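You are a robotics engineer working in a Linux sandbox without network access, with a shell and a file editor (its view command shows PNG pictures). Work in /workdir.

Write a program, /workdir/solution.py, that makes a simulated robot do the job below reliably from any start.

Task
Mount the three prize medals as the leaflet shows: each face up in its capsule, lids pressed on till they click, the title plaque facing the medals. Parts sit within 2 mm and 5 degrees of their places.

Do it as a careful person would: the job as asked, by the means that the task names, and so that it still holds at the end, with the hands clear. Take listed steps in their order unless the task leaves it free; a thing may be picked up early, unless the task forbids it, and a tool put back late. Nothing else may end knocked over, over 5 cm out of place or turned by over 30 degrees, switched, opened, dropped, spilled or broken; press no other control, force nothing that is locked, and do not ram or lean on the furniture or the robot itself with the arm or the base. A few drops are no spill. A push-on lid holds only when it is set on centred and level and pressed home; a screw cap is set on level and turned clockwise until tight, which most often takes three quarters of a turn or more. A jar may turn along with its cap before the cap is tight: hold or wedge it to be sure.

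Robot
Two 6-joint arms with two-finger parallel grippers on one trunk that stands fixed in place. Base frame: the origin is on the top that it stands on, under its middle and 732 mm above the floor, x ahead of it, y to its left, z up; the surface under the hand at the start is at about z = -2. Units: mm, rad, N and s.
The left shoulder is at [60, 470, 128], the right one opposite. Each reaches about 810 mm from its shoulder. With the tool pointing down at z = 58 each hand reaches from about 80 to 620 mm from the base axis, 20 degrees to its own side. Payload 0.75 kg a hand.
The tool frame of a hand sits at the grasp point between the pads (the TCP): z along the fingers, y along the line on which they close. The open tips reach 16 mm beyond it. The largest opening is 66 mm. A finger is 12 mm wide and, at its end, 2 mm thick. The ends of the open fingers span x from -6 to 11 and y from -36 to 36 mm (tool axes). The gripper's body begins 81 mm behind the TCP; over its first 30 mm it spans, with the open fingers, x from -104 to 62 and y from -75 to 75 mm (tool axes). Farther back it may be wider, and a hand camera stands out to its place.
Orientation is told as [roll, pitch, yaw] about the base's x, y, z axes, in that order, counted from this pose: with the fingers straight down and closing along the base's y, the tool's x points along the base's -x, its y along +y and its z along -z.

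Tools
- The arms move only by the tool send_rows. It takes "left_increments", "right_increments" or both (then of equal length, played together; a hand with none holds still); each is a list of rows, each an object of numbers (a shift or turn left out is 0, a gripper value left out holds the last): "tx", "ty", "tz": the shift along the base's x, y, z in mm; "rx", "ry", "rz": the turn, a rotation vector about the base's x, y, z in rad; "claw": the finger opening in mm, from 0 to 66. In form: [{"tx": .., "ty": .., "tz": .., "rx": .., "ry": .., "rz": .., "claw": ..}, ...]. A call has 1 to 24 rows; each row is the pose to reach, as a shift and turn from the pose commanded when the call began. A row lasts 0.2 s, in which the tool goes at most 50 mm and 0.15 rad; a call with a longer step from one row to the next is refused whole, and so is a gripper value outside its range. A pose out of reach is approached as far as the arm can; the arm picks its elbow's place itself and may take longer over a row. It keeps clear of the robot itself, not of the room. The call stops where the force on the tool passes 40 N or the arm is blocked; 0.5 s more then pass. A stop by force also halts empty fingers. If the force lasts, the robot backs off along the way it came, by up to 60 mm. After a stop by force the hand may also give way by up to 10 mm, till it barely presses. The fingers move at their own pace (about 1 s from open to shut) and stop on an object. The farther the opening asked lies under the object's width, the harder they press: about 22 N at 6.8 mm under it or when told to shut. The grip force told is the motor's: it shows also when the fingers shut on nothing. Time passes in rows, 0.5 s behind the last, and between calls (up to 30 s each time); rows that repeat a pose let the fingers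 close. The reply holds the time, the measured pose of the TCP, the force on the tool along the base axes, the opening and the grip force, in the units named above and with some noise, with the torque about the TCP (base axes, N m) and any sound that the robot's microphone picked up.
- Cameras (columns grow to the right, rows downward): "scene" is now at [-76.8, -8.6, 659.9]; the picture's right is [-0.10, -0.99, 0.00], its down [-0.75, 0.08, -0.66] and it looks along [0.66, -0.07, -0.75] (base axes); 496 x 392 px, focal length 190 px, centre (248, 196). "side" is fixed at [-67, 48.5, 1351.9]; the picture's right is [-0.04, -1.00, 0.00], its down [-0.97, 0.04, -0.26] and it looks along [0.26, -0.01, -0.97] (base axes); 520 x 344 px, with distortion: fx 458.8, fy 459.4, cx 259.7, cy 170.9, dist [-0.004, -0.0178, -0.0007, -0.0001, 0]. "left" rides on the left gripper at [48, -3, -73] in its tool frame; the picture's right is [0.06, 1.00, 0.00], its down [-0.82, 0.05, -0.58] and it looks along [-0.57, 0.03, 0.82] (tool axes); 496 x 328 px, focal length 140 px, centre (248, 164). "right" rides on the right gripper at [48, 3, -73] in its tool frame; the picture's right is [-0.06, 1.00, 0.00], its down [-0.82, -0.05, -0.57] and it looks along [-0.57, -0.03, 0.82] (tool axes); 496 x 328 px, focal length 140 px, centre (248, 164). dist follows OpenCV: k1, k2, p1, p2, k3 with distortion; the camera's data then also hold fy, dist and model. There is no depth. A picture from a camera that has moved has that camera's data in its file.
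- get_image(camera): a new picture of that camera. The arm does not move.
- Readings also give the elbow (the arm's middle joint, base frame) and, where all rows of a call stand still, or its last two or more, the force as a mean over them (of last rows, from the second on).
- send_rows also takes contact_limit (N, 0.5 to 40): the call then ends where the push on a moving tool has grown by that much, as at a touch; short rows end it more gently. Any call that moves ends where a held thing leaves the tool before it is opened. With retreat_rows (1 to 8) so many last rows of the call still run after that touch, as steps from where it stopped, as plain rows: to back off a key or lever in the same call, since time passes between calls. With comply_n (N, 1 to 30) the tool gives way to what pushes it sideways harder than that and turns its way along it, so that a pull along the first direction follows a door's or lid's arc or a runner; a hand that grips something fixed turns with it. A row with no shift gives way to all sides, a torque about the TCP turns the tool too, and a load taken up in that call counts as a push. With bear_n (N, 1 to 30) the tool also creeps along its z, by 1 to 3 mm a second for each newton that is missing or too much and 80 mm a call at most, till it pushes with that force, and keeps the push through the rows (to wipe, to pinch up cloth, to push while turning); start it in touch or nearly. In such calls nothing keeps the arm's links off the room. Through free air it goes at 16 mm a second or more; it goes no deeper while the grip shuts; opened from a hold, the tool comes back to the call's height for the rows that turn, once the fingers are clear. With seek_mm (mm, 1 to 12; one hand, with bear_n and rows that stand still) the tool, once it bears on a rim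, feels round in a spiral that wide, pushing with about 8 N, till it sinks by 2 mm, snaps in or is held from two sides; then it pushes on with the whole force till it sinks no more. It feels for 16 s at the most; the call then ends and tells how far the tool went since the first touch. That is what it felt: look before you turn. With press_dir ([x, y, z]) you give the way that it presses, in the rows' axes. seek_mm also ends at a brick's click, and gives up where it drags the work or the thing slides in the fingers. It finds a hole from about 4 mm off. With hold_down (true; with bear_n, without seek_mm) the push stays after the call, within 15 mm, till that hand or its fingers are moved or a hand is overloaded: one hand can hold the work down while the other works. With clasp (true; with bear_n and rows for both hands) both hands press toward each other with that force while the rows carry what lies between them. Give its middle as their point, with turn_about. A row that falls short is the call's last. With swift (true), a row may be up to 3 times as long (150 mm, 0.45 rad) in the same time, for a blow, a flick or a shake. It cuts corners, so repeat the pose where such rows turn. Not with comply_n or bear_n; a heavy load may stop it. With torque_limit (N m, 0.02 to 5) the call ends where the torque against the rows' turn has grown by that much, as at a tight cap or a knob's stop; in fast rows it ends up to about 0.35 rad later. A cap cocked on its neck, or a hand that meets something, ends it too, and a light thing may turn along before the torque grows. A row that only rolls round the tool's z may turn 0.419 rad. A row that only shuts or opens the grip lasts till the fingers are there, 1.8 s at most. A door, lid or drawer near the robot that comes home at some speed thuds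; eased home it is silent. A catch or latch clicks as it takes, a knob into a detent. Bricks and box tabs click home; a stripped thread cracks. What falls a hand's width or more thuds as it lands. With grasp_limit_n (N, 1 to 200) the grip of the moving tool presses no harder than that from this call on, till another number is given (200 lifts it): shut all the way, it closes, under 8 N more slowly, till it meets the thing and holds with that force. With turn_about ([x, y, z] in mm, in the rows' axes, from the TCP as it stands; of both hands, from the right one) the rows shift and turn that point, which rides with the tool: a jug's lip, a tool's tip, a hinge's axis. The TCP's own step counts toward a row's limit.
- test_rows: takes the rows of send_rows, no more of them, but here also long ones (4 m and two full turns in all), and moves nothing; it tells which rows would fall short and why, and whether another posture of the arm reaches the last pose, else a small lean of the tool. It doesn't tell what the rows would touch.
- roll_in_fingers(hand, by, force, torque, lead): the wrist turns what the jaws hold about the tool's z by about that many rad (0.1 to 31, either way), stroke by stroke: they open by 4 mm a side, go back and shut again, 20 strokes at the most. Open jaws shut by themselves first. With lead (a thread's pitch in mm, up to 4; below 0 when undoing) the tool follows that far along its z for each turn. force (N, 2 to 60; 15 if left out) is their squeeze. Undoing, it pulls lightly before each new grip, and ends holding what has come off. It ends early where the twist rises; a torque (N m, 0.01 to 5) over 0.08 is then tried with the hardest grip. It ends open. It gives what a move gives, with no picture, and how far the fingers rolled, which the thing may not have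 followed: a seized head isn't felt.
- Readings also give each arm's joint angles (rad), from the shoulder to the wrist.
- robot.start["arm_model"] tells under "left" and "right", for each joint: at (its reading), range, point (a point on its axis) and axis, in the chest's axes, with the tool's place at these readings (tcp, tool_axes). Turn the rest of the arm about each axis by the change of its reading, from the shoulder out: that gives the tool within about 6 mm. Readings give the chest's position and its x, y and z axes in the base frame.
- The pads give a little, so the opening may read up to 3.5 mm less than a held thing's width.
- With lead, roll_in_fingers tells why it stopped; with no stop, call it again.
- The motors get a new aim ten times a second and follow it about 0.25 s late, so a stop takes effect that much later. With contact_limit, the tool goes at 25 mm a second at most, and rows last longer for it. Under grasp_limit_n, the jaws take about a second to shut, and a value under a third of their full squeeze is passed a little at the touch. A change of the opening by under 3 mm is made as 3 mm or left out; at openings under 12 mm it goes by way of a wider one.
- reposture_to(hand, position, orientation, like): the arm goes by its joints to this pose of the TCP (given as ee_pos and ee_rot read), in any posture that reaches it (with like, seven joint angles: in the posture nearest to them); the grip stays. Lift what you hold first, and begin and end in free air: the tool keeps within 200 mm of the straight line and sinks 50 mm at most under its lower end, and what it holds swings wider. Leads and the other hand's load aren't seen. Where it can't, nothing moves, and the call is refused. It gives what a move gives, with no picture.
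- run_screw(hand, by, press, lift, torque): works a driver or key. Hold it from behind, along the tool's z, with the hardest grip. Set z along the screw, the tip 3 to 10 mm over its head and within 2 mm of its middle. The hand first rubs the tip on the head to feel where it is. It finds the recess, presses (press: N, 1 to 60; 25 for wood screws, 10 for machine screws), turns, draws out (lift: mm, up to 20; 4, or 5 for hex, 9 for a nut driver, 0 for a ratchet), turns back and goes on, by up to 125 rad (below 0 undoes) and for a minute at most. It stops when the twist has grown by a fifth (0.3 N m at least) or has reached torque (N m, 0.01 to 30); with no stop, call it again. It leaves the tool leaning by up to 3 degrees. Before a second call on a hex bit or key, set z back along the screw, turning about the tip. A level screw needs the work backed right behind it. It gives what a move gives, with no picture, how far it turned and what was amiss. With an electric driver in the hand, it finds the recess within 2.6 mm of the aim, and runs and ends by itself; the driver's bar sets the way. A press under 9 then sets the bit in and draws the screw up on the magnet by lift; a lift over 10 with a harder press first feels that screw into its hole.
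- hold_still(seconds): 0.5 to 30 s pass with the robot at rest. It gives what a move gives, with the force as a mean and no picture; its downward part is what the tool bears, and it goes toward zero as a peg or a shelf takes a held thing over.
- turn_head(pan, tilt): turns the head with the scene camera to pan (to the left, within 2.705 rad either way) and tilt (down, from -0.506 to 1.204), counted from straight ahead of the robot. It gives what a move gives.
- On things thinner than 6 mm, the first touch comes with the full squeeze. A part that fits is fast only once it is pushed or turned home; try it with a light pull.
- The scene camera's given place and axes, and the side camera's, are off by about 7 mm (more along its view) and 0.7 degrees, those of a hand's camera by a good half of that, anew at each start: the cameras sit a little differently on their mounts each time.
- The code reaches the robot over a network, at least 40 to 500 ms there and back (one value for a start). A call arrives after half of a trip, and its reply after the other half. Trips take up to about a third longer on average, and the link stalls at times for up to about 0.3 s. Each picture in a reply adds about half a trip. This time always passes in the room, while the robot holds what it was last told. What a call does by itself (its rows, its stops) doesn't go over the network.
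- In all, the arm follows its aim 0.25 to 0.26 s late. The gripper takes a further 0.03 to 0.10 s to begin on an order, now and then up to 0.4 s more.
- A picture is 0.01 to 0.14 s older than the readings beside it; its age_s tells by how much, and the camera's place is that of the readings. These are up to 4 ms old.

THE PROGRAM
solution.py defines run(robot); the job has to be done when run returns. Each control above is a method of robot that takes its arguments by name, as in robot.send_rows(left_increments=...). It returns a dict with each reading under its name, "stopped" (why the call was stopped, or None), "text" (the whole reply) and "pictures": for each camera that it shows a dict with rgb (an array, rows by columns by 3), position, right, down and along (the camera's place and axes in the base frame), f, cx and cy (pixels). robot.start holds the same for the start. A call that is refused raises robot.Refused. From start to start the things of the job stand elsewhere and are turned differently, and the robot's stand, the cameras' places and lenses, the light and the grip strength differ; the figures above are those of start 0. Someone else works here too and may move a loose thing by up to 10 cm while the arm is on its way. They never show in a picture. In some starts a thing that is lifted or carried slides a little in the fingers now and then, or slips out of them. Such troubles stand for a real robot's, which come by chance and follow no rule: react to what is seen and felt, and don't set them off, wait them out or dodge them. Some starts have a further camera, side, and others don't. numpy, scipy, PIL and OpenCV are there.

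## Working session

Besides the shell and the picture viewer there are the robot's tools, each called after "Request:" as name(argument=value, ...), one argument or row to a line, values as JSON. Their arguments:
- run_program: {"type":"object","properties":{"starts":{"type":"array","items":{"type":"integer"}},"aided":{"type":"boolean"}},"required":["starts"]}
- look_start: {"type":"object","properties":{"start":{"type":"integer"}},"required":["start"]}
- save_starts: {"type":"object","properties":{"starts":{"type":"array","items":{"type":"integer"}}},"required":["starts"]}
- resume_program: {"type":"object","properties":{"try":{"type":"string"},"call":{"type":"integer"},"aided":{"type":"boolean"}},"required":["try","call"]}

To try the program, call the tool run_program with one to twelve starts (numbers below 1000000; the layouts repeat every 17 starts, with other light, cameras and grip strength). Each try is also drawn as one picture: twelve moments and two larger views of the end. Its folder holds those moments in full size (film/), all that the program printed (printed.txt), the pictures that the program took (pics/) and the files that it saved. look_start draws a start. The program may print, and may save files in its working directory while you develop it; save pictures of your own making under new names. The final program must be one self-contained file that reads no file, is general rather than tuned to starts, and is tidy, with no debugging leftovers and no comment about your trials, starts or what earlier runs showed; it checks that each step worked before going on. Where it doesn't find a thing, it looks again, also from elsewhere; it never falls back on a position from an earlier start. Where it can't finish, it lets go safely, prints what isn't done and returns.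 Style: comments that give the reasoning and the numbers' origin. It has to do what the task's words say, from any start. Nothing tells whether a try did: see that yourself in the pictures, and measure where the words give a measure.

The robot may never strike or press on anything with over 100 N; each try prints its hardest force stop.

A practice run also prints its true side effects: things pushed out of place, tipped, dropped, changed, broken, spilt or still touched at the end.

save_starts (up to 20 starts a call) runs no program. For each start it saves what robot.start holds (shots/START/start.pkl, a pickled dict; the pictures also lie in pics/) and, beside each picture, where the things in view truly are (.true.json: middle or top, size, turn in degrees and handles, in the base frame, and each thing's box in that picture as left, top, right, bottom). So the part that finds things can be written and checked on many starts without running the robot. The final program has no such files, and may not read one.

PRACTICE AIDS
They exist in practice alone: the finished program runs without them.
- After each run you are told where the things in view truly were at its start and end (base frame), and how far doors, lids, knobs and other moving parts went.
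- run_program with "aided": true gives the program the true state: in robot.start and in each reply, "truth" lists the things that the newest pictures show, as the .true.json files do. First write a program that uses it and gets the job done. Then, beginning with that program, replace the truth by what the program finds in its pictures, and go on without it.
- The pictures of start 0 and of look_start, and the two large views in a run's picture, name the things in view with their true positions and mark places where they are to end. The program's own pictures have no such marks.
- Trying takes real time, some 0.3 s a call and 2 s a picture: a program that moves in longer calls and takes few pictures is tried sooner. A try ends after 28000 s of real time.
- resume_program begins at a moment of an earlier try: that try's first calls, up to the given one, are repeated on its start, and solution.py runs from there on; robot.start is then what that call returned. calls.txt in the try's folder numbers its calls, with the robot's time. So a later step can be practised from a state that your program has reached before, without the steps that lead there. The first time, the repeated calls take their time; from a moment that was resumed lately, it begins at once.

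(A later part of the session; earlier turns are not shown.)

```bash
cd /workdir && sed -n 1,330p p4_job.py
```

```text
class Job:
    """The leaflet's steps: cups into the sockets, medals into the cups, lids on, plaque into the slot."""

    # How far the fingertips reach down a part's side. On a medal they must leave
    # enough of its 5 mm free for it to enter the cup before they meet the rim.
    OVERLAP = {"cup": 7.0, "lid": 5.0, "medal": 3.2, "capsule": 6.5, "plaque": 12.0}
    # As a part enters its seat: by how many mm one edge leads the middle, and keeps off the wall.
    SLANT = {"cup": 2.5, "lid": 2.5, "medal": 2.5, "capsule": 2.8, "plaque": 5.0}
    CLEAR = {"cup": 1.3, "lid": -1.3, "medal": 1.2, "capsule": 1.3, "plaque": 4.0}
    GRIP = 12  # N: holds the round parts, and is gentle on the thin capsules; the metal plaque gets the full squeeze
    TRAVEL_Z = 72.0  # empty fingertips clear the stand's load (48 mm) here
    # What stands round the board, kept clear of with a margin: x and y range, height.
    NEIGHBOURS = (((210, 500, 223, 465), 70), ((300, 500, 223, 465), 115), ((210, 500, -445, -285), 120),
                  ((-50, 130, 490, 700), 160), ((-50, 130, -700, -490), 160))
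    PLACES = np.mgrid[-190:240:2.5, -420:420:2.5, 0:1].reshape(3, -1).T

    def __init__(self, robot):
        self.robot = robot
        self.arms = [Arm(robot, "left"), Arm(robot, "right")]
        self.parts = [Disc(kind, size) for kind in ("cup", "medal", "lid", "capsule")
                      for size in ("large", "small", "medium")]
        self.parts.append(Plaque())
        self.clicks = 0

    def of_kind(self, kind, part):
        return next(other for other in self.parts if (other.kind, other.size) == (kind, part.size))

    def known(self, *ignored):
        return [part for part in self.parts if part.pose is not None and part not in ignored]

    # ---- Seeing ----

    def look(self, arm):
        view = arm.picture()
        if arm.part:
            arm.part.pose = arm.tool(view.q) @ arm.held
        arm.locate(view, [part.hull(part.pose) for part in self.known()])
        return view

    def calibrate(self):
        """Find the stand, learn each arm's errors from views of it, and find the parts in the same views."""
        for arm in self.arms:
            arm.sync(arm.rest)
            arm.parked = True
        for pan, slope in ((None, None), (0.0, 0.85), (0.2, 0.95), (-0.2, 0.75)):
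            if pan is not None:
                self.robot.turn_head(pan=pan, tilt=slope)
            stand, share = find_stand(View(self.robot.get_image(camera="scene")["pictures"]["scene"]))
            note('stand', share)  #D
            if share > 0.5:
                break
        else:
            raise Trouble("the stand is not to be seen")
        survey = []
        for arm in self.arms:
            arm.base, views = inv(stand), []
            self.call(arm)
            for x, y, z, yaw in ((-45, 190, 170, 0), (30, 110, 90, -0.8), (40, 100, 80, 0.4),
                                 (55, 210, 170, 0), (150, 215, 170, 0)):
                arm.move(hand((x, arm.sign * y, z), arm.sign * yaw), claw=66)
                views.append(arm.picture())
            arm.fit_mount(views)
            for view in views + views[:1]:
                arm.locate(view)
            note(arm.side, arm.state[:6] * 57.3, arm.state[16:19], [v.info for v in views])  #D
            if sum(view.located for view in views) < 3:
                raise Trouble("the hand's camera does not find the stand")
            survey += views
        for v in survey: keep('survey', v)  #D
        self.find(survey, [part for part in self.parts if part.kind != "capsule"])

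    def support(self, points):
        """The height of what a part would come to lie on."""
        tops = [np.where(part.distance(points - part.pose[:3, 3]) < 0, part.pose[2, 3] + part.height, TABLE_Z)
                for part in self.known() if part.seated]
        return np.max(tops + [ground(points)], 0)

    def find(self, views, parts):
        """Give the missing parts their poses. Their rings are much alike, so the best matches choose first."""
        def free(part, places):
            apart = [np.where(places[:, 2] > other.pose[2, 3] + 4, norm(places[:, :2] - other.pose[:2, 3], axis=1),
                              other.distance(apply(inv(other.pose), places))) > 5 for other in self.known(part)]
            return np.all(apart + [np.ones(len(places))], 0)

        candidates = []
        for part in parts:
            poses = part.resting(self.PLACES, self.support)
            scores = part.match(views, poses) * free(part, poses[:, :3, 3])
            for _ in range(4):
                guess = poses[scores.argmax()]
                near = sorted((view for view in views if view.sees(view.project(guess[None, :3, 3]))[0]),
                              key=lambda view: norm(view.camera[:3, 3] - guess[:3, 3]))[:3]
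                if near:
                    fit = part.fit(near, guess, (4, 4, *part.LOOSE), (3, 2, 2))
                    candidates.append((scores.max() + fit.strength, part, fit))
                scores[norm(poses[:, :2, 3] - guess[:2, 3], axis=1) < 20] = 0
        # True parts score 0.25 to 0.38, chance matches under 0.18.
        for value, part, fit in sorted(candidates, key=lambda candidate: -candidate[0]):
            if part.pose is None and value > 0.18 and fit.share > 0.4 and free(part, fit.pose[None, :3, 3])[0]:
                part.pose = fit.pose
                note('found', part.name, value, fit.share, *versus(self, part))  #D

    def search(self, part):
        """Look for a missing part from where the hand is, from above, then from lower down and farther out."""
        for spots in ((), ((-45, 190, 170), (55, 210, 170), (150, 215, 170)),
                      ((-90, 120, 120), (20, 80, 120), (130, 100, 120), (150, 280, 130), (40, 300, 130), (-60, 290, 130))):
            views = []
            for arm in sorted(self.arms, key=lambda arm: arm.parked)[:2 if spots else 1]:
                self.call(arm)
                arm.rise(self.TRAVEL_Z)
                for tool in [hand((x, arm.sign * y, z), 0) for x, y, z in spots] or [shifted(arm.tool(), 10 * UP)]:
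                    arm.move(tool, claw=66)
                    views.append(self.look(arm))
                    keep('search', views[-1])  #D
                self.find(views, [other for other in self.parts if other is part or
                                  other.pose is None and not other.seated and other.kind != "capsule"])
                if part.pose is not None:
                    return
        raise Hopeless("it is not to be found")

    def measure(self, part, views, spread, reaches):
        """Refit a part at rest. One that lies flat has the height of what it lies on."""
        fit = part.fit(views, part.pose, (spread, spread, *part.LOOSE), reaches)
        x, y, z = fit.pose[:3, 3]
        support = min((TABLE_Z, 0.0, PEG_Z, FLOOR_Z, FELT_Z), key=lambda height: abs(height - z))
        note('  free fit', fit.pose[:3, 3], tilt(fit.pose) * 57.3, fit.share)  #D
        if tilt(fit.pose) < 0.08 and abs(support - z) < 2.2:
            guess = level((x, y, support), heading(fit.pose))
            fit = part.fit(views, guess, (1.5, 1.5, 0.3, 0.003, 0.003, part.LOOSE[3]), (2, 2))
        note('  measure', fit.share, fit.hits, *versus(self, part, fit.pose), views[-1].info)  #D
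        keep('measure', views[-1], rim(part, fit.pose, views[-1]), name=part.name, fit=fit.pose)  #D
        if fit.share < 0.4:
            part.pose = None
            raise Trouble("it is not where it was")
        part.pose = fit.pose

    def check_hold(self, arm):
        """The pads give, so a held part reads up to 3.5 mm narrower than it is."""
        if not arm.part.width - 3.6 < arm.width < arm.part.width + 1.5:
            raise Trouble("it is not in the fingers")

    def measure_held(self, arm):
        """Refit the part in the fingers."""
        self.check_hold(arm)
        part, view = arm.part, self.look(arm)
        if part.kind == "lid":  # the cup's rim shows through it and looks like its own
            cup = self.of_kind("cup", part)
            view.hide(view.project(cup.hull(cup.pose)), 1)
        pivot = UP * (part.height - self.OVERLAP[part.kind] / 2)
        placed = part.in_fingers(view, view.tool @ arm.held, arm.grip_yaw, pivot)
        before = arm.held  #D
        if placed is not None:
            arm.held = inv(view.tool) @ placed
        part.pose = view.tool @ arm.held
        note('  held', arm.held[:3, 3], 'd', gap(before, arm.held)[[0, 2, 4]] * (1, 1, 57.3), placed is not None, *versus(self, part), view.info)  #D
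        keep('held', view, rim(part, part.pose, view))  #D

    # ---- Planning ----

    def relief(self, points, ignored):
        """The height of whatever lies under the points, with 5 mm of room round the parts."""
        heights = [ground(points)] + [np.where(inside(box, points), top, TABLE_Z) for box, top in self.NEIGHBOURS]
        # The leaflet's foot is 185 mm behind the stand at the nearest; it leans back by 20 degrees.
        heights.append(np.where(abs(points[:, 1] + 30) < 255, (points[:, 0] - 185) / 0.364 + TABLE_Z, TABLE_Z))
        for part in self.known(*ignored):
            beside = part.distance(apply(inv(part.pose), np.c_[points[:, :2], np.full(len(points), part.pose[2, 3])]))
            room = 5 if isinstance(part, Disc) else 12  # the plaque stands between blocks
            heights.append(np.where(beside < room, part.hull(part.pose)[:, 2].max(), TABLE_Z))
        return np.max(heights, 0)

    def effort(self, arm, tool, opening, ignored):
        """How awkward a pose of the hand is; 1 is as bad as one more handing over."""
        try:
            q = arm.joints(tool)
        except Trouble:
            return np.inf
        fingers = [(x, side * (opening / 2 + y), z) for side in (1, -1) for x, y, z in
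                   ((-2, 0, 15.5), (9, 0, 15.5), (3, 5, 15.5), (-11, 2, -10), (14, 14, -10), (-15, 25, -40),
                    (15, 25, -40), (-20, 42, -60), (0, 42, -60), (20, 42, -60))]
        body = [(x, side * y, -75) for side in (1, -1) for x, y in
                ((-110, 28), (-70, 28), (68, 22), (28, 80), (0, 80), (-28, 80))]
        points = apply(tool, fingers + body)
        clash = max((self.relief(points, ignored) + 1 - points[:, 2]).max(), 0)
        # With the elbow straighter than 0.85 rad the tool comes to rest millimetres off.
        stretch = max(1.3 - q[2], 0) / 0.45
        return stretch ** 2 + min(clash, 3) + clash / 2 + (tilt(tool @ pose(DOWN)) / 0.6) ** 2 + (q[5] / 2.5) ** 2

    def opening(self, part):
        return min(66.0, max(part.width + 14, 30.0))

    def grasp(self, part, yaw, lean):
        """The tool's pose in the part's frame. It leans about the middle of what the pads cover."""
        half = self.OVERLAP[part.kind] / 2
        return hand((0, 0, part.height - half), yaw, lean) @ pose(position=half * UP)

    def seat(self, part):
        """Where a part belongs, and the height at which it enters there."""
        if part.kind == "plaque":
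            return np.r_[SLOT, FLOOR_Z], SLOT_Z
        if part.kind in ("cup", "capsule"):
            return np.r_[SOCKETS[part.size], FLOOR_Z], FELT_Z
        cup = self.of_kind("cup", part)
        return np.r_[cup.pose[:2, 3], FLOOR_Z + FOAM], FLOOR_Z + cup.height

    def entry(self, part, yaw, spin):
        """The part's pose as it meets its seat, and the way to slide it then.

        The parts have only 0.6 mm to spare all round, less than the arm's scatter. So
        the edge nearest the robot goes in first, well clear of the wall, and is slid
        to the wall before the rest follows. A lid's edge is outside its cup's wall.
        """
        seat, mouth = self.seat(part)
        ahead = turn((spin + yaw) * UP)[:, 0]
        clear = ahead * self.CLEAR[part.kind]
        rotation = turn(np.cross(ahead, UP) * self.SLANT[part.kind] / part.radius) @ turn(spin * UP)
        return pose(rotation, np.r_[seat[:2], mouth + self.SLANT[part.kind]] + clear), -2 * clear

    def best_entry(self, arm, part, grasp, yaw):
        """The least effort of setting a part into its seat, with the yaw and spin for that entry.

        Medals and plaque keep their turn. The plaque may go in with either end first.
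        """
        facing = arm.bearing(self.seat(part)[0]) - yaw
        ways = {"medal": [(yaw, 0.0)], "plaque": [(yaw, 0.0), (yaw + np.pi, 0.0)]}.get(
            part.kind, [(yaw, facing + spin) for spin in (0, -0.5, 0.5)])
        ignored = [other for other in self.parts if other.size == part.size]
        return min((self.effort(arm, shifted(self.entry(part, *way)[0], -5 * UP) @ grasp, part.width + 6, ignored), *way)
                   for way in ways)

    def plan(self, part, failed):
        """Choose arm, yaw and lean of the grasp, unlike the failed ones, and whether it goes straight to the seat."""
        options = []
        detour = {"medal": 4.0, "plaque": np.inf}.get(part.kind, 1.0)
        if tilt(part.pose) < 0.05 and norm(part.pose[:2, 3] - (-128, 0)) < 110:
            detour += 3  # it lies where both arms reach it already
        for arm in self.arms:
            bearing = arm.bearing(part.pose[:3, 3]) - heading(part.pose)
            yaws = bearing + np.arange(-7, 8) * 0.25 if isinstance(part, Disc) else [-arm.sign * np.pi / 2]
            for lean in (-0.25, 0.0, 0.12, 0.25, 0.37) + (-0.5, 0.6, 0.8, 1.0, 1.15) * bool(tilt(part.pose) > 0.2):
                onward = None
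                for yaw in yaws:
                    grasp = self.grasp(part, yaw, lean)
                    cost = self.effort(arm, part.pose @ grasp, self.opening(part), [part])
                    if cost == np.inf:
                        continue
                    cost += sum(other is arm and norm(gap(tool, part.pose @ grasp)[3:]) < 0.3 for other, tool in failed)
                    if onward is None or part.kind == "medal":
                        onward = self.best_entry(arm, part, grasp, yaw)[0]
                    options += [(cost + onward + (lean / 0.45) ** 2, arm, yaw, lean, True),
                                (cost + detour + 0.2 + (lean / 0.9) ** 2, arm, yaw, lean, False)]
        for cost, arm, yaw, lean, direct in sorted(options, key=lambda option: option[0]):
            if cost < 12 and arm.keeps_clear(part.pose @ self.grasp(part, yaw, lean)):
                note('PLAN', part.name, cost, arm.side, 'yaw', (yaw + heading(part.pose)) * 57.3, 'lean', lean, 'direct', direct)  #D
                return arm, yaw, lean, direct
        raise Hopeless("neither hand can take it")

    # ---- Handling ----

    def call(self, arm):
        """Only one arm is over the board at a time."""
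        for other in self.arms:
            if other is not arm:
                other.park()

    def pick(self, arm, part, yaw, lean):
        grasp, planned = self.grasp(part, yaw, lean), part.pose
        self.call(arm)
        arm.rise(self.TRAVEL_Z)
        target = part.pose @ grasp
        arm.move(shifted(target, (self.TRAVEL_Z - apply(target, TIPS)[2]) * UP), claw=66)
        first = self.look(arm)
        self.measure(part, [first], 4, (8, 4, 2, 2))
        over = self.OVERLAP[part.kind] + 4  # the tips are 4 mm over the part here
        arm.move(shifted(part.pose @ grasp, (over + 8) * UP), claw=self.opening(part), speed=22)
        arm.trim[:] = 0
        arm.settle(shifted(part.pose @ grasp, over * UP), 8, 1.0)
        self.measure(part, [first, self.look(arm)] if tilt(part.pose) > 0.05 else [self.look(arm)], 2, (4, 2, 2))
        change = gap(planned, part.pose)
        if norm(change[:3]) > 12 or norm(change[3:]) > 0.25:
            raise Trouble("it lies otherwise than planned")
        depth = 0.6 if part.kind == "medal" else 1.2
        for attempt in range(8):
            arm.settle(part.pose @ grasp, over + 4, 0.6)
            view = self.look(arm)
            fit = part.fit([view], part.pose, (1.5, 1.5, 0.3, 0.005, 0.005, part.LOOSE[3] / 3), (3, 2, 2))
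            if fit.share < 0.4:
                raise Trouble("it does not show between the fingers")
            part.pose = fit.pose
            error = apply(inv(part.pose) @ view.tool, TIPS) - apply(grasp, TIPS)
            note('  pre', fit.x[:3], fit.share, 'err', error, 'miss', arm.miss * 1e3, 'trim', arm.trim * 1e3)  #D
            keep('pre', view, rim(part, part.pose, view))  #D
            slack = 1 + attempt / 6
            if abs(error[2]) < depth * slack and norm(error[:2]) < 1.5 * slack:
                break
        else:
            raise Trouble("the hand does not come to rest round it")
        arm.part, arm.held, arm.grip_yaw = part, inv(grasp), yaw
        arm.grip(0, 200 if part.kind == "plaque" else self.GRIP)
        note('  grip', arm.width, 'jump', gap(view.tool, arm.tool())[:3])  #D
        free = gap(arm.held, inv(arm.tool()) @ part.pose) * (1, 0, 1, 0, 1, 0)  # the pads set the other three
        arm.held = pose(turn(free[3:]) @ arm.held[:3, :3], arm.held[:3, 3] + free[:3])
        self.check_hold(arm)
        arm.move(shifted(arm.tool(), 25 * UP), speed=12)
        self.measure_held(arm)

    def carry(self, arm, target):
        """To 14 mm over the target, and no higher on the way than needed: a part that slips falls less far."""
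        part, start = arm.part, arm.tool()
        hulls = [part.hull(tool @ arm.held) for tool in (start, target)]
        sweep = np.vstack([hulls[0] + (hulls[1] - hulls[0]) * share for share in np.linspace(0, 1, 60)])
        height = self.relief(sweep, [part]).max() + 12
        lifts = [max(height - hull[:, 2].min(), least) for hull, least in zip(hulls, (0, 14))]
        arm.move(shifted(start, lifts[0] * UP), shifted(target, lifts[1] * UP), shifted(target, 14 * UP), speed=24)
        self.measure_held(arm)

    def release(self, arm):
        """Open a little, with the weight off the tips, and leave straight up."""
        part = arm.part
        arm.grip(min(66, part.width + 6), ease=0.5)
        arm.part = None
        self.touched()
        arm.move(shifted(arm.tool(), 14 * UP), speed=8)
        arm.move(shifted(arm.tool(), max(self.TRAVEL_Z - apply(arm.tool(), TIPS)[2], 15) * UP), claw=66)

    def put_down(self, arm):
        """Lay the part on the table before the board, where both arms reach it."""
        part = arm.part
        other = self.arms[arm is self.arms[0]]
```

```bash
cd /workdir && sed -n 331,660p p4_job.py
```

```text
        axis = arm.held[:3, 2]
        lean = np.clip(np.arctan2(-axis[0], -axis[2]), -0.15, 0.45)
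        options = []
        for y in range(-100, 101, 25):
            place = np.array([-128.0, y, TABLE_Z])
            if self.relief(place + np.vstack([ring(12) * r for r in (10, 28, 44)]), [part]).max() > TABLE_Z:
                continue
            tool = hand(place + UP * part.height, arm.bearing(place), lean)
            onward = self.effort(other, hand(place + UP * part.height, other.bearing(place), 0.1), 66, [part])
            options.append((self.effort(arm, tool, 66, [part]) + min(onward, 5) + abs(y) / 1000, tool))
        if not options:
            raise Trouble("there is no room to put it down")
        target = min(options, key=lambda option: option[0])[1]

        def clearance(tool):
            return part.hull(tool @ arm.held)[:, 2].min() - TABLE_Z

        self.carry(arm, shifted(target, -clearance(target) * UP))
        arm.move(shifted(target, (4 - clearance(target)) * UP), speed=12)
        self.measure_held(arm)
        arm.sink(clearance(arm.tool()) + 1.5)
        placed = arm.tool() @ arm.held
        self.release(arm)
        part.pose = level(np.r_[placed[:2, 3], TABLE_Z], heading(placed))
        self.measure(part, [self.look(arm)], 4, (8, 4, 2, 2))

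    def hover(self, arm, goal, held, height, limits=(0.8, 0.8, 0.06, 9)):
        """Bring a pose that rides on the hand to rest over the goal, so that sinking takes it there.

        limits are the errors in x, y, lean and yaw that will do. Returns the way left down.
        """
        arm.trim[:] = 0
        for attempt in range(9):
            line = arm.sink_line(goal[:3, 3])
            arm.settle(shifted(goal, -height * line) @ inv(held), 8, max(0.8 / (attempt + 1), 0.25))
            view = self.look(arm)
            error = gap(goal, view.tool @ held)
            left = error[2]
            error[:3] += line * left
            if arm.part: keep('hover', view, rim(arm.part, view.tool @ held, view)); note('  hover', error[:2], left, error[3:] * 57.3, *versus(self, arm.part, view.tool @ held), view.info)  #D
            if norm(error[[0, 1, 3, 4, 5]] / np.repeat(limits, (1, 1, 2, 1))) < 1 + attempt / 10 and abs(left - height) < 3:
                return left
        raise Trouble("the hand does not come to rest over the seat")

    def insert(self, arm):
        """Set the held part into its seat and let go of it."""
        part = arm.part
        seat, mouth = self.seat(part)
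        # The plaque is measured beside the slot, which has its colour. Across the slot, no slant helps it.
        beside, limits = ((25, 0, 0), (0.4, 2.0, 0.04, 0.012)) if part.kind == "plaque" else (0, (0.8, 0.8, 0.06, 9))
        # What the pictures cannot tell is tried out: each new attempt aims a little to another side.
        for aside, back in ((0, 0), (0.6, 0), (-0.6, 0), (0, -0.4), (0, 0.4), (1.2, 0), (-1.2, 0)):
            _, yaw, spin = self.best_entry(arm, part, inv(arm.held), arm.grip_yaw)
            self.carry(arm, shifted(self.entry(part, yaw, spin)[0], beside) @ inv(arm.held))
            _, yaw, spin = self.best_entry(arm, part, inv(arm.held), arm.grip_yaw)  # now that it is measured anew
            goal, slide = self.entry(part, yaw, spin)
            arm.move(shifted(goal, 12 * UP) @ inv(arm.held), speed=15)
            aim = shifted(goal, aside * np.cross(UP, unit(slide)) + back * slide)
            left = self.hover(arm, aim, arm.held, 3, limits)
            if part.kind == "medal":  # it drops the last bit, for the tips must stay off the rim
                arm.sink(min(left + 4.5, arm.tips_z() - mouth - 0.4))
                arm.slide(slide)
                expected = mouth + 1.5
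            else:
                arm.sink(left + self.SLANT[part.kind] + 0.5)
                note('  bite', (arm.tool() @ arm.held)[:3, 3] - goal[:3, 3], 'F', arm.force)  #D
                arm.slide(slide)
                note('  slid', (arm.tool() @ arm.held)[:3, 3] - goal[:3, 3], 'of', slide, 'F', arm.force)  #D
                arm.sink(mouth - seat[2] + 4)
                expected = seat[2] + 0.35 * (mouth - seat[2])  # with one edge caught it gets half way
            self.check_hold(arm)
            view = self.look(arm)
            part.pose = view.tool @ arm.held
            note('  sunk', part.pose[:3, 3] - seat, 'tips', arm.tips_z(), 'F', arm.force, *versus(self, part)); keep('sunk', view, rim(part, part.pose, view))  #D
            if part.pose[2, 3] < expected:
                self.release(arm)
                part.pose, part.fell = level(seat, spin), True
                return
            arm.move(shifted(arm.tool(), 12 * UP), speed=8)
        raise Trouble("it does not go into its seat")

    def easiest(self, point, opening, yaw=None, twist=0.0):
        """The arm that gets its empty fingertips to a point most easily, and its tool's pose there."""
        options = []
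        for arm, lean in itertools.product(self.arms, (0, 0.12, 0.25)):
            tool = hand(point, arm.bearing(point) + arm.sign * twist if yaw is None else yaw, lean)
            options.append((self.effort(arm, shifted(tool, 3 * UP), opening, self.parts) + arm.parked / 2, arm, tool))
        return min(options, key=lambda option: option[0])[1:]

    def bring(self, point, opening, yaw=None, twist=0.0, within=1.5):
        """Hold empty fingertips over a point. Returns the arm and the way left down."""
        arm, tool = self.easiest(point, opening, yaw, twist)
        self.call(arm)
        far = norm(gap(arm.tool(), tool)[:2]) > 25
        if far:
            arm.rise(self.TRAVEL_Z)
        arm.move(*[shifted(tool, (self.TRAVEL_Z - point[2]) * UP)] * int(far), shifted(tool, 18 * UP), claw=opening)
        return arm, self.hover(arm, tool @ pose(position=TIPS), pose(position=TIPS), 8, (within, within, 9, 9))

    def feel(self, part):
        """Touch the middle of a part's seat from above. Returns the arm, and by how much the top is too high."""
        top = self.seat(part)[0] + part.height * UP
        arm, left = self.bring(top, 14, 0.0 if part.kind == "plaque" else None)
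        arm.sink(left + 5)
        self.look(arm)
        note('  touch', arm.tips_z() - top[2], 'F', arm.force, *versus(self, part))  #D
        return arm, arm.tips_z() - top[2]

    def coax(self, medal):
        """Close the fingers just over the rim, one way and across, so that a medal caught on it drops in."""
        seat, mouth = self.seat(medal)
        for twist in (np.pi / 2, 0):
            arm, left = self.bring(np.r_[seat[:2], mouth + 1.8], 66, twist=twist)
            arm.sink(left)
            arm.grip(medal.width - 1, 5)
            arm.grip(66)
            arm.rise(50)

    def centre(self, plaque):
        """Push at the plaque from both ends, so that it drops in if one end rests on the slot's."""
        for side in (1, -1):
            # With the plaque home, the shut fingers' sloping backs touch it from 51 mm off the middle.
            arm, left = self.bring(np.array([SLOT[0], side * 85.0, 38.0]), 0, 0.0, within=2.5)
            arm.sink(left)
            arm.move(shifted(arm.tool(), (SLOT[0], side * 48.0, 38.0) - apply(arm.tool(), TIPS)), speed=4)
            arm.move(shifted(arm.tool(), (0, side * 12, 0)), speed=8)
            arm.rise(self.TRAVEL_Z)
            self.touched()
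            note('  centred', *versus(self, plaque))  #D

    def read_turn(self, capsule):
        """By how much the medal in a seated capsule is turned, or None if it cannot be read.

        From straight above, the polished face mirrors the black hand and hides its engraving.
        """
        medal, scores = Disc("medal", capsule.size), np.zeros(360)
        medal.pose = level(capsule.pose[:3, 3] + FOAM * UP)
        arm = self.easiest(medal.pose[:3, 3], 66)[0]
        self.call(arm)
        arm.rise(self.TRAVEL_Z)
        for ahead, aside, height, lean in ((40, 50, 22, 0), (45, 80, 22, 0), (50, 0, 22, 0), (45, 20, 22, -0.3), (30, 55, 22, 0.5), (20, 70, 22, 0.75)):
            tool = hand(medal.pose[:3, 3] + (ahead, arm.sign * aside, height), 0, lean)
            while 3 < self.effort(arm, shifted(tool, -8 * UP), 66, []) < np.inf and tool[2, 3] < 100:
                tool = shifted(tool, 5 * UP)
            if self.effort(arm, tool, 66, []) > 5:
                continue
            arm.move(tool, claw=66)
            view = self.look(arm)
            one = turn_scores(view, medal)
            scores += np.maximum(one, 0) ** 3
            note('  face', (one.argmax() + 180) % 360 - 180, one.max(), np.roll(one, -one.argmax())[6:-5].max(), *versus(self, medal)); keep('face', view, name=medal.name, fit=medal.pose)  #D
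        best = scores.argmax()
        return wrap(np.radians(best)) if scores[best] > 0.35 ** 3 else None

    def straighten(self, capsule):
        """Grip, release and lid each turn a medal by some degrees. Turn its capsule back in the socket."""
        for _ in range(9):
            angle = self.read_turn(capsule)
            if angle is None or abs(angle) < np.radians(2.5):  # half of what the task allows
                return
            top = capsule.pose[:3, 3] + (capsule.height - self.OVERLAP["lid"]) * UP
            arm, left = self.bring(top, 66, 0.0, within=0.9)
            arm.sink(left)
            arm.grip(0, 6)
            note('  turn', angle * 57.3, arm.width, arm.tips_z() - top[2], *versus(self, capsule))  #D
            arm.slide(np.zeros(3), np.clip(-angle, -0.6, 0.6))
            arm.grip(66)
            arm.rise(50, 8)
            self.touched()
            if not self.stands(capsule):
                capsule.pose = None
                raise Trouble("it has left its socket")

    def stands(self, part):
        """Whether a cup or capsule is seen to stand level in its socket."""
        seat = self.seat(part)[0]
        arm = min(self.arms, key=lambda arm: arm.parked)
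        arm.rise(self.TRAVEL_Z)
        if norm(arm.tool()[:2, 3] - seat[:2]) > 25 or arm.width < 60:
            arm, tool = self.easiest(np.r_[seat[:2], self.TRAVEL_Z], 66)
            self.call(arm)
            arm.move(tool, claw=66)
        view = self.look(arm)
        fit = part.fit([view], level(seat), (1.5, 1.5, *part.LOOSE), (4, 2, 2))
        note('  verify', fit.share, fit.x[:3], *versus(self, part, fit.pose), view.info)  #D
        keep('verify', view, rim(part, fit.pose, view), name=part.name)  #D
        part.pose = part.fit([view], level(seat), (0.6, 0.6, 0.3, 0.002, 0.002, 0.001), (2, 2)).pose
        return fit.share > 0.5 and tilt(fit.pose) < 0.07 and norm(fit.x[:3]) < 2.5

    def touched(self):
        for arm in self.arms:
            arm.allow_shift()

    def press(self, arm, lid):
        """Press on the lid under the fingertips, harder and harder, till it clicks."""
        touch = arm.q
        for force in range(6, 40, 4):
            if self.clicked(lid) or norm(arm.force) > 32:  # the robot itself stops at 40 N
                break
            arm.push(touch, force)
            note('  press', force, arm.force)  #D
        arm.push(touch, 0)
        self.touched()

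    def clicked(self, lid):
        return sum(arm.clicks for arm in self.arms) > self.clicks

    def sits(self, part):
        """Whether a part sits in its seat, a lid with its click. Caught on the rim it is 2.5 mm too high."""
        if part.kind in ("cup", "capsule"):
            if not self.stands(part):
                return False
            if part.kind == "capsule":
                self.straighten(part)
            return True
        part.pose = level(self.seat(part)[0])
        for attempt in range(3):  # the outlines of the others merge with their seats', so they are felt for
            arm, excess = self.feel(part)
            if part.kind == "lid" and abs(excess + 0.7) < 2.2:  # the click takes it down by 1.4 mm
                self.press(arm, part)
            arm.rise(arm.tips_z() + 18, 10)
            if self.clicked(part) if part.kind == "lid" else abs(excess) < 1.7:
                return True
            if excess < -3:
                break
            if part.kind == "medal" and attempt < 2:
                self.coax(part)
            if part.kind == "plaque" and attempt < 2:
                self.centre(part)
        if part.kind == "lid" and abs(excess + 0.7) < 2.2:
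            raise Hopeless("it does not click")
        return False

    def recover(self):
        """Take command again after a stop. Returns the arm that still holds a part, if one does."""
        if any(arm.command is None for arm in self.arms):
            for arm in sorted(self.arms, key=lambda arm: arm.command is not None):
                arm.regain()
        for arm in self.arms:
            if arm.part:
                part, arm.part.pose = arm.part, arm.tool() @ arm.held
                try:
                    self.check_hold(arm)
                    return arm
                except Trouble:
                    arm.part, part.fell = None, True
                    arm.rise(self.TRAVEL_Z)
                    arm.grip(66)
        return None

    def close_up(self, capsule):
        """Once its lid has clicked, the three parts are one."""
        for part in self.parts:
            if part.size == capsule.size:
                part.pose = None
        capsule.pose, capsule.fell = level(self.seat(capsule)[0]), True

    def mount(self, part):
        """Whatever goes wrong, the next round starts from where the part then is."""
        self.clicks = sum(arm.clicks for arm in self.arms)
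        failed, refusals = [], 0
        for _ in range(24):
            try:
                arm = self.recover()
                if arm and refusals == 2:  # a fresh grasp may do better
                    refusals = 0
                    self.put_down(arm)
                elif arm:
                    refusals += 1
                    self.insert(arm)
                elif part.pose is None:
                    self.search(part)
                    part.fell = False
                elif norm(part.pose[:2, 3] - self.seat(part)[0][:2]) < 12 and part.fell:
                    part.seated = self.sits(part)
                    if part.seated:
                        if part.kind == "lid":
                            self.close_up(self.of_kind("capsule", part))
                        return
                    part.pose = None
                elif part.fell:
                    part.pose = None
                else:
                    arm, yaw, lean, direct = self.plan(part, failed)
                    failed.append((arm, part.pose @ self.grasp(part, yaw, lean)))
                    self.pick(arm, part, yaw, lean)
                    failed, refusals = [], 0
                    if not direct:
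                        self.put_down(arm)
            except (Trouble, self.robot.Refused) as trouble:
                note('TROUBLE', part.name, repr(trouble))  #D
                continue
        raise Hopeless("every try has failed")

    def let_go(self):
        """Empty the hands safely."""
        for _ in range(3):
            try:
                arm = self.recover()
                if arm:
                    self.put_down(arm)
                return
            except (Trouble, self.robot.Refused):
                continue


def run(robot):
    job = Job(robot)
    robot.job = job  #D
    try:
        job.calibrate()
        for part in job.parts:
            if all(other.seated for other in job.parts[:job.parts.index(part)] if other.size == part.size):
                try:
                    job.mount(part)
                except Hopeless as reason:
                    note('HOPELESS', part.name, repr(reason))  #D
                    print(f"{part.name}: {reason}")
                    job.let_go()
        for arm in job.arms:
            arm.park()
    except (Trouble, robot.Refused) as trouble:
        print("Stopped:", trouble)
    missing = [part.name for part in job.parts if not part.seated]
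    print("Not done: " + ", ".join(missing) if missing else "All three medals and the plaque are mounted.")
```

```bash
cd /workdir && cat dev.py sh.py f.sh res.py; ls
```

```text
import pickle,glob,sys
for f in ('p1_geom.py','p2_vision.py'): exec(open(f).read())
from mont import mont
from scipy.optimize import least_squares
np.set_printoptions(precision=2,suppress=True,linewidth=170)
TAB=pickle.load(open('tab.pkl','rb'))
def rpose(r,h): return pose(Rotation.from_euler('xyz',r[h+'_ee_rot']).as_matrix()@DOWN,r[h+'_ee_pos'])
def layout(f): return TAB[int(f.split('start')[1].split('/')[0])%17]
def standpose(T):
    m=np.array([T[k+' prize medal']['centre'] for k in('gold','silver','bronze')]); p=np.array(T['title plaque']['centre'])
    yaw=np.radians(T['title plaque']['yaw']+90); R=turn([0,0,yaw])
    return pose(R,m.mean(0)-R@[110,5/3,11.4])
def draw(view,sets,box=None,k=3):
    im=view.rgb.astype(np.uint8); x0,y0,x1,y1=box or (0,0,496,328)
    im=cv2.warpAffine(im,np.array([[k,0,(-x0+.5)*k-.5],[0,k,(-y0+.5)*k-.5]],float),(int((x1-x0)*k),int((y1-y0)*k)),flags=cv2.INTER_CUBIC)
    for uv,c in zip(sets,[(255,255,0),(0,255,255),(255,0,255),(255,0,0)]*9):
        for u in uv:
            if abs(u).max()<2e3: cv2.circle(im,tuple(np.round(((u-[x0,y0]+.5)*k-.5)*16).astype(int).tolist()),14,c,-1,cv2.LINE_AA,4)
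    return im
exec(open('p3_arm.py').read())
class Fake:
    def __init__(s,start): s.start=start
def loadcal():
    O={}
    for k,V in pickle.load(open('cal.pkl','rb')).items():
        O[k]=[]
        for d in V:
            v=View.__new__(View); v.__dict__.update(d); v.rgb=v.rgb.astype(np.float32); O[k].append(v)
    return O
def crop(v,p,sets=(),half=42,size=380):
    u=v.project(np.array(p,float)); return draw(v,sets,(u[0]-half,u[1]-half,u[0]+half,u[1]+half),size/2/half)[:size-1,:size-1]
def rect(v,o,a,b,na,nb,k=8,grid=10):
    A,B=np.meshgrid(np.arange(na*k)/k,np.arange(nb*k)/k); P=np.array(o)+A[...,None]*np.array(a)+B[...,None]*np.array(b)
    return np.clip(v.sample(v.project(P),order=cv2.INTER_CUBIC),0,255)
def load(run):
    f=sorted(glob.glob('runs/%s/log.pkl'%run) or glob.glob('runs/%s*/log.pkl'%run))[-1]; d=pickle.load(open(f,'rb'))
    d['notes']=sum((pickle.load(open(g,'rb')) for g in sorted(glob.glob(f[:-7]+'views*.pkl'))),[])
    for n in d['notes']:
        v=View.__new__(View); v.__dict__.update(n['view']); v.rgb=cv2.imdecode(v.rgb,-1).astype(np.float32); v.clear=cv2.imdecode(v.clear,-1); n['v']=v
    return d
def note(*a): print(*['%.2f' % x if isinstance(x, float) else x for x in a])
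def keep(*a,**k): pass
def rim(part, placed, view): return apply(placed, part.outline(apply(inv(placed), view.camera[:3, 3]))[:, :3])
def versus(job,part,placed=None): return [(part.pose if placed is None else placed)[:3,3]]
exec(open('p4_job.py').read())
def tname(p): return 'title plaque' if p.kind=='plaque' else dict(small='bronze',medium='silver',large='gold')[p.size]+' prize medal' if p.kind=='medal' else f'{p.size} capsule {p.kind}'.replace('capsule capsule', 'capsule cup')
def mkpart(name): return Plaque() if 'plaque' in name else Disc(*name.split()[::-1])
def true_pos(n,part,P): return apply(inv(n['S']),n['truth'][tname(part)]['centre'])-P[:3,2]*(8.5 if part.kind == 'capsule' else part.height / 2)
# python3 sh.py RUN tagfilter [n0 n1 [box [scale]]] : montage of kept views
exec(open('dev.py').read())
d=load(sys.argv[1]); ims=[]
N=[n for n in d['notes'] if sys.argv[2]=='.' or any(t in n['tag'] for t in sys.argv[2].split(','))]
if len(sys.argv)>3: N=[n for n in N if int(sys.argv[3])<=n['n']<=int(sys.argv[4])]
box=eval(sys.argv[5]) if len(sys.argv)>5 else (168,70,328,200); k=400/(box[2]-box[0])*(float(sys.argv[6]) if len(sys.argv)>6 else 1)
for n in N[:12]:
    im=draw(n['v'],n['sets'],box,k); cv2.putText(im,'%d %s'%(n['n'],n['tag']),(20,12),0,.4,(255,255,255)); ims.append(im)
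mont(ims,'v/a.png',min(len(ims),max(1,int(1610/ims[0].shape[1]))),1)
# ./f.sh 020_start5 from to [exclude]
awk -v a=$2 -v b=$3 '$1>=a && $1<=b' runs/$1/notes.txt | grep -vE "free fit|hover|face|!! send|${4:-zzz}" | sed -E "s/\[\(.*//; s/ +/ /g; s/\[ /[/g; s/miss.*//; s/Trouble\('//; s/the arm stopped: stopped in//" | cut -c1-135 | uniq; echo
# python3 res.py RUN : end state per start, from the logged truth (aided runs)
import sys,glob,pickle,numpy as np
for f in sorted(glob.glob('runs/%s_*/log.pkl'%sys.argv[1]),key=lambda f:int(f.split('start')[1].split('/')[0])):
    d=pickle.load(open(f,'rb')); T={}; T0={}
    for r in [d['start']]+[c[2] for c in d['calls']]:
        for t in r.get('truth') or []: T[t['name']]=t; T0.setdefault(t['name'],t)
    N=open(f[:-7]+'notes.txt').read().split('\n'); o=[f.split('/')[1][4:],'%dc'%len(d['calls'])]
    if T:
        y0=T0['title plaque']['yaw']; z0=T0['gold prize medal']['centre'][2]-11.4
        for s,m in (('large','gold'),('small','bronze'),('medium','silver')):
            c,me,l=T[s+' capsule cup'],T[m+' prize medal'],T[s+' capsule lid']
            o.append('%s z%.0f/%.0f/%.0f t%d/%d/%d y%+d |'%(s[0],c['centre'][2]-z0-8.5,me['centre'][2]-z0-2.4,l['centre'][2]-z0-4.5,c['tilt'],me['tilt'],l['tilt'],(me['yaw']-y0+180)%360-180))
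        p=T['title plaque']; o.append('P z%.0f t%d y%+d'%(p['centre'][2]-z0-16,p['tilt'],p['yaw']-y0))
    print(*o)
    for l in N:
        if 'TROUBLE' in l or 'HOPELESS' in l or 'Error' in l: print('      ',l.replace("Trouble('",'').replace('the arm stopped: stopped in ','')[:100])
arm0.py
arm1.py
ba.py
ba2.py
ba3.py
ba4.py
cal.py
dev.py
e.py
ed.py
em.py
f.sh
fa.py
face_large.npy
face_medium.npy
face_small.npy
fb.py
fing.pkl
fing.py
id.py
kin.py
mk.sh
mont.py
nt.sh
o1.txt
o2.txt
old
ov.py
p1_geom.py
p2_vision.py
p3_arm.py
p4_job.py
pics
rec.py
res.py
runs
sh.py
shots
solution.py
start0
t.py
t2.py
t3.py
t_run.py
tab.pkl
tr.py
v
x1.py
x2.py
```

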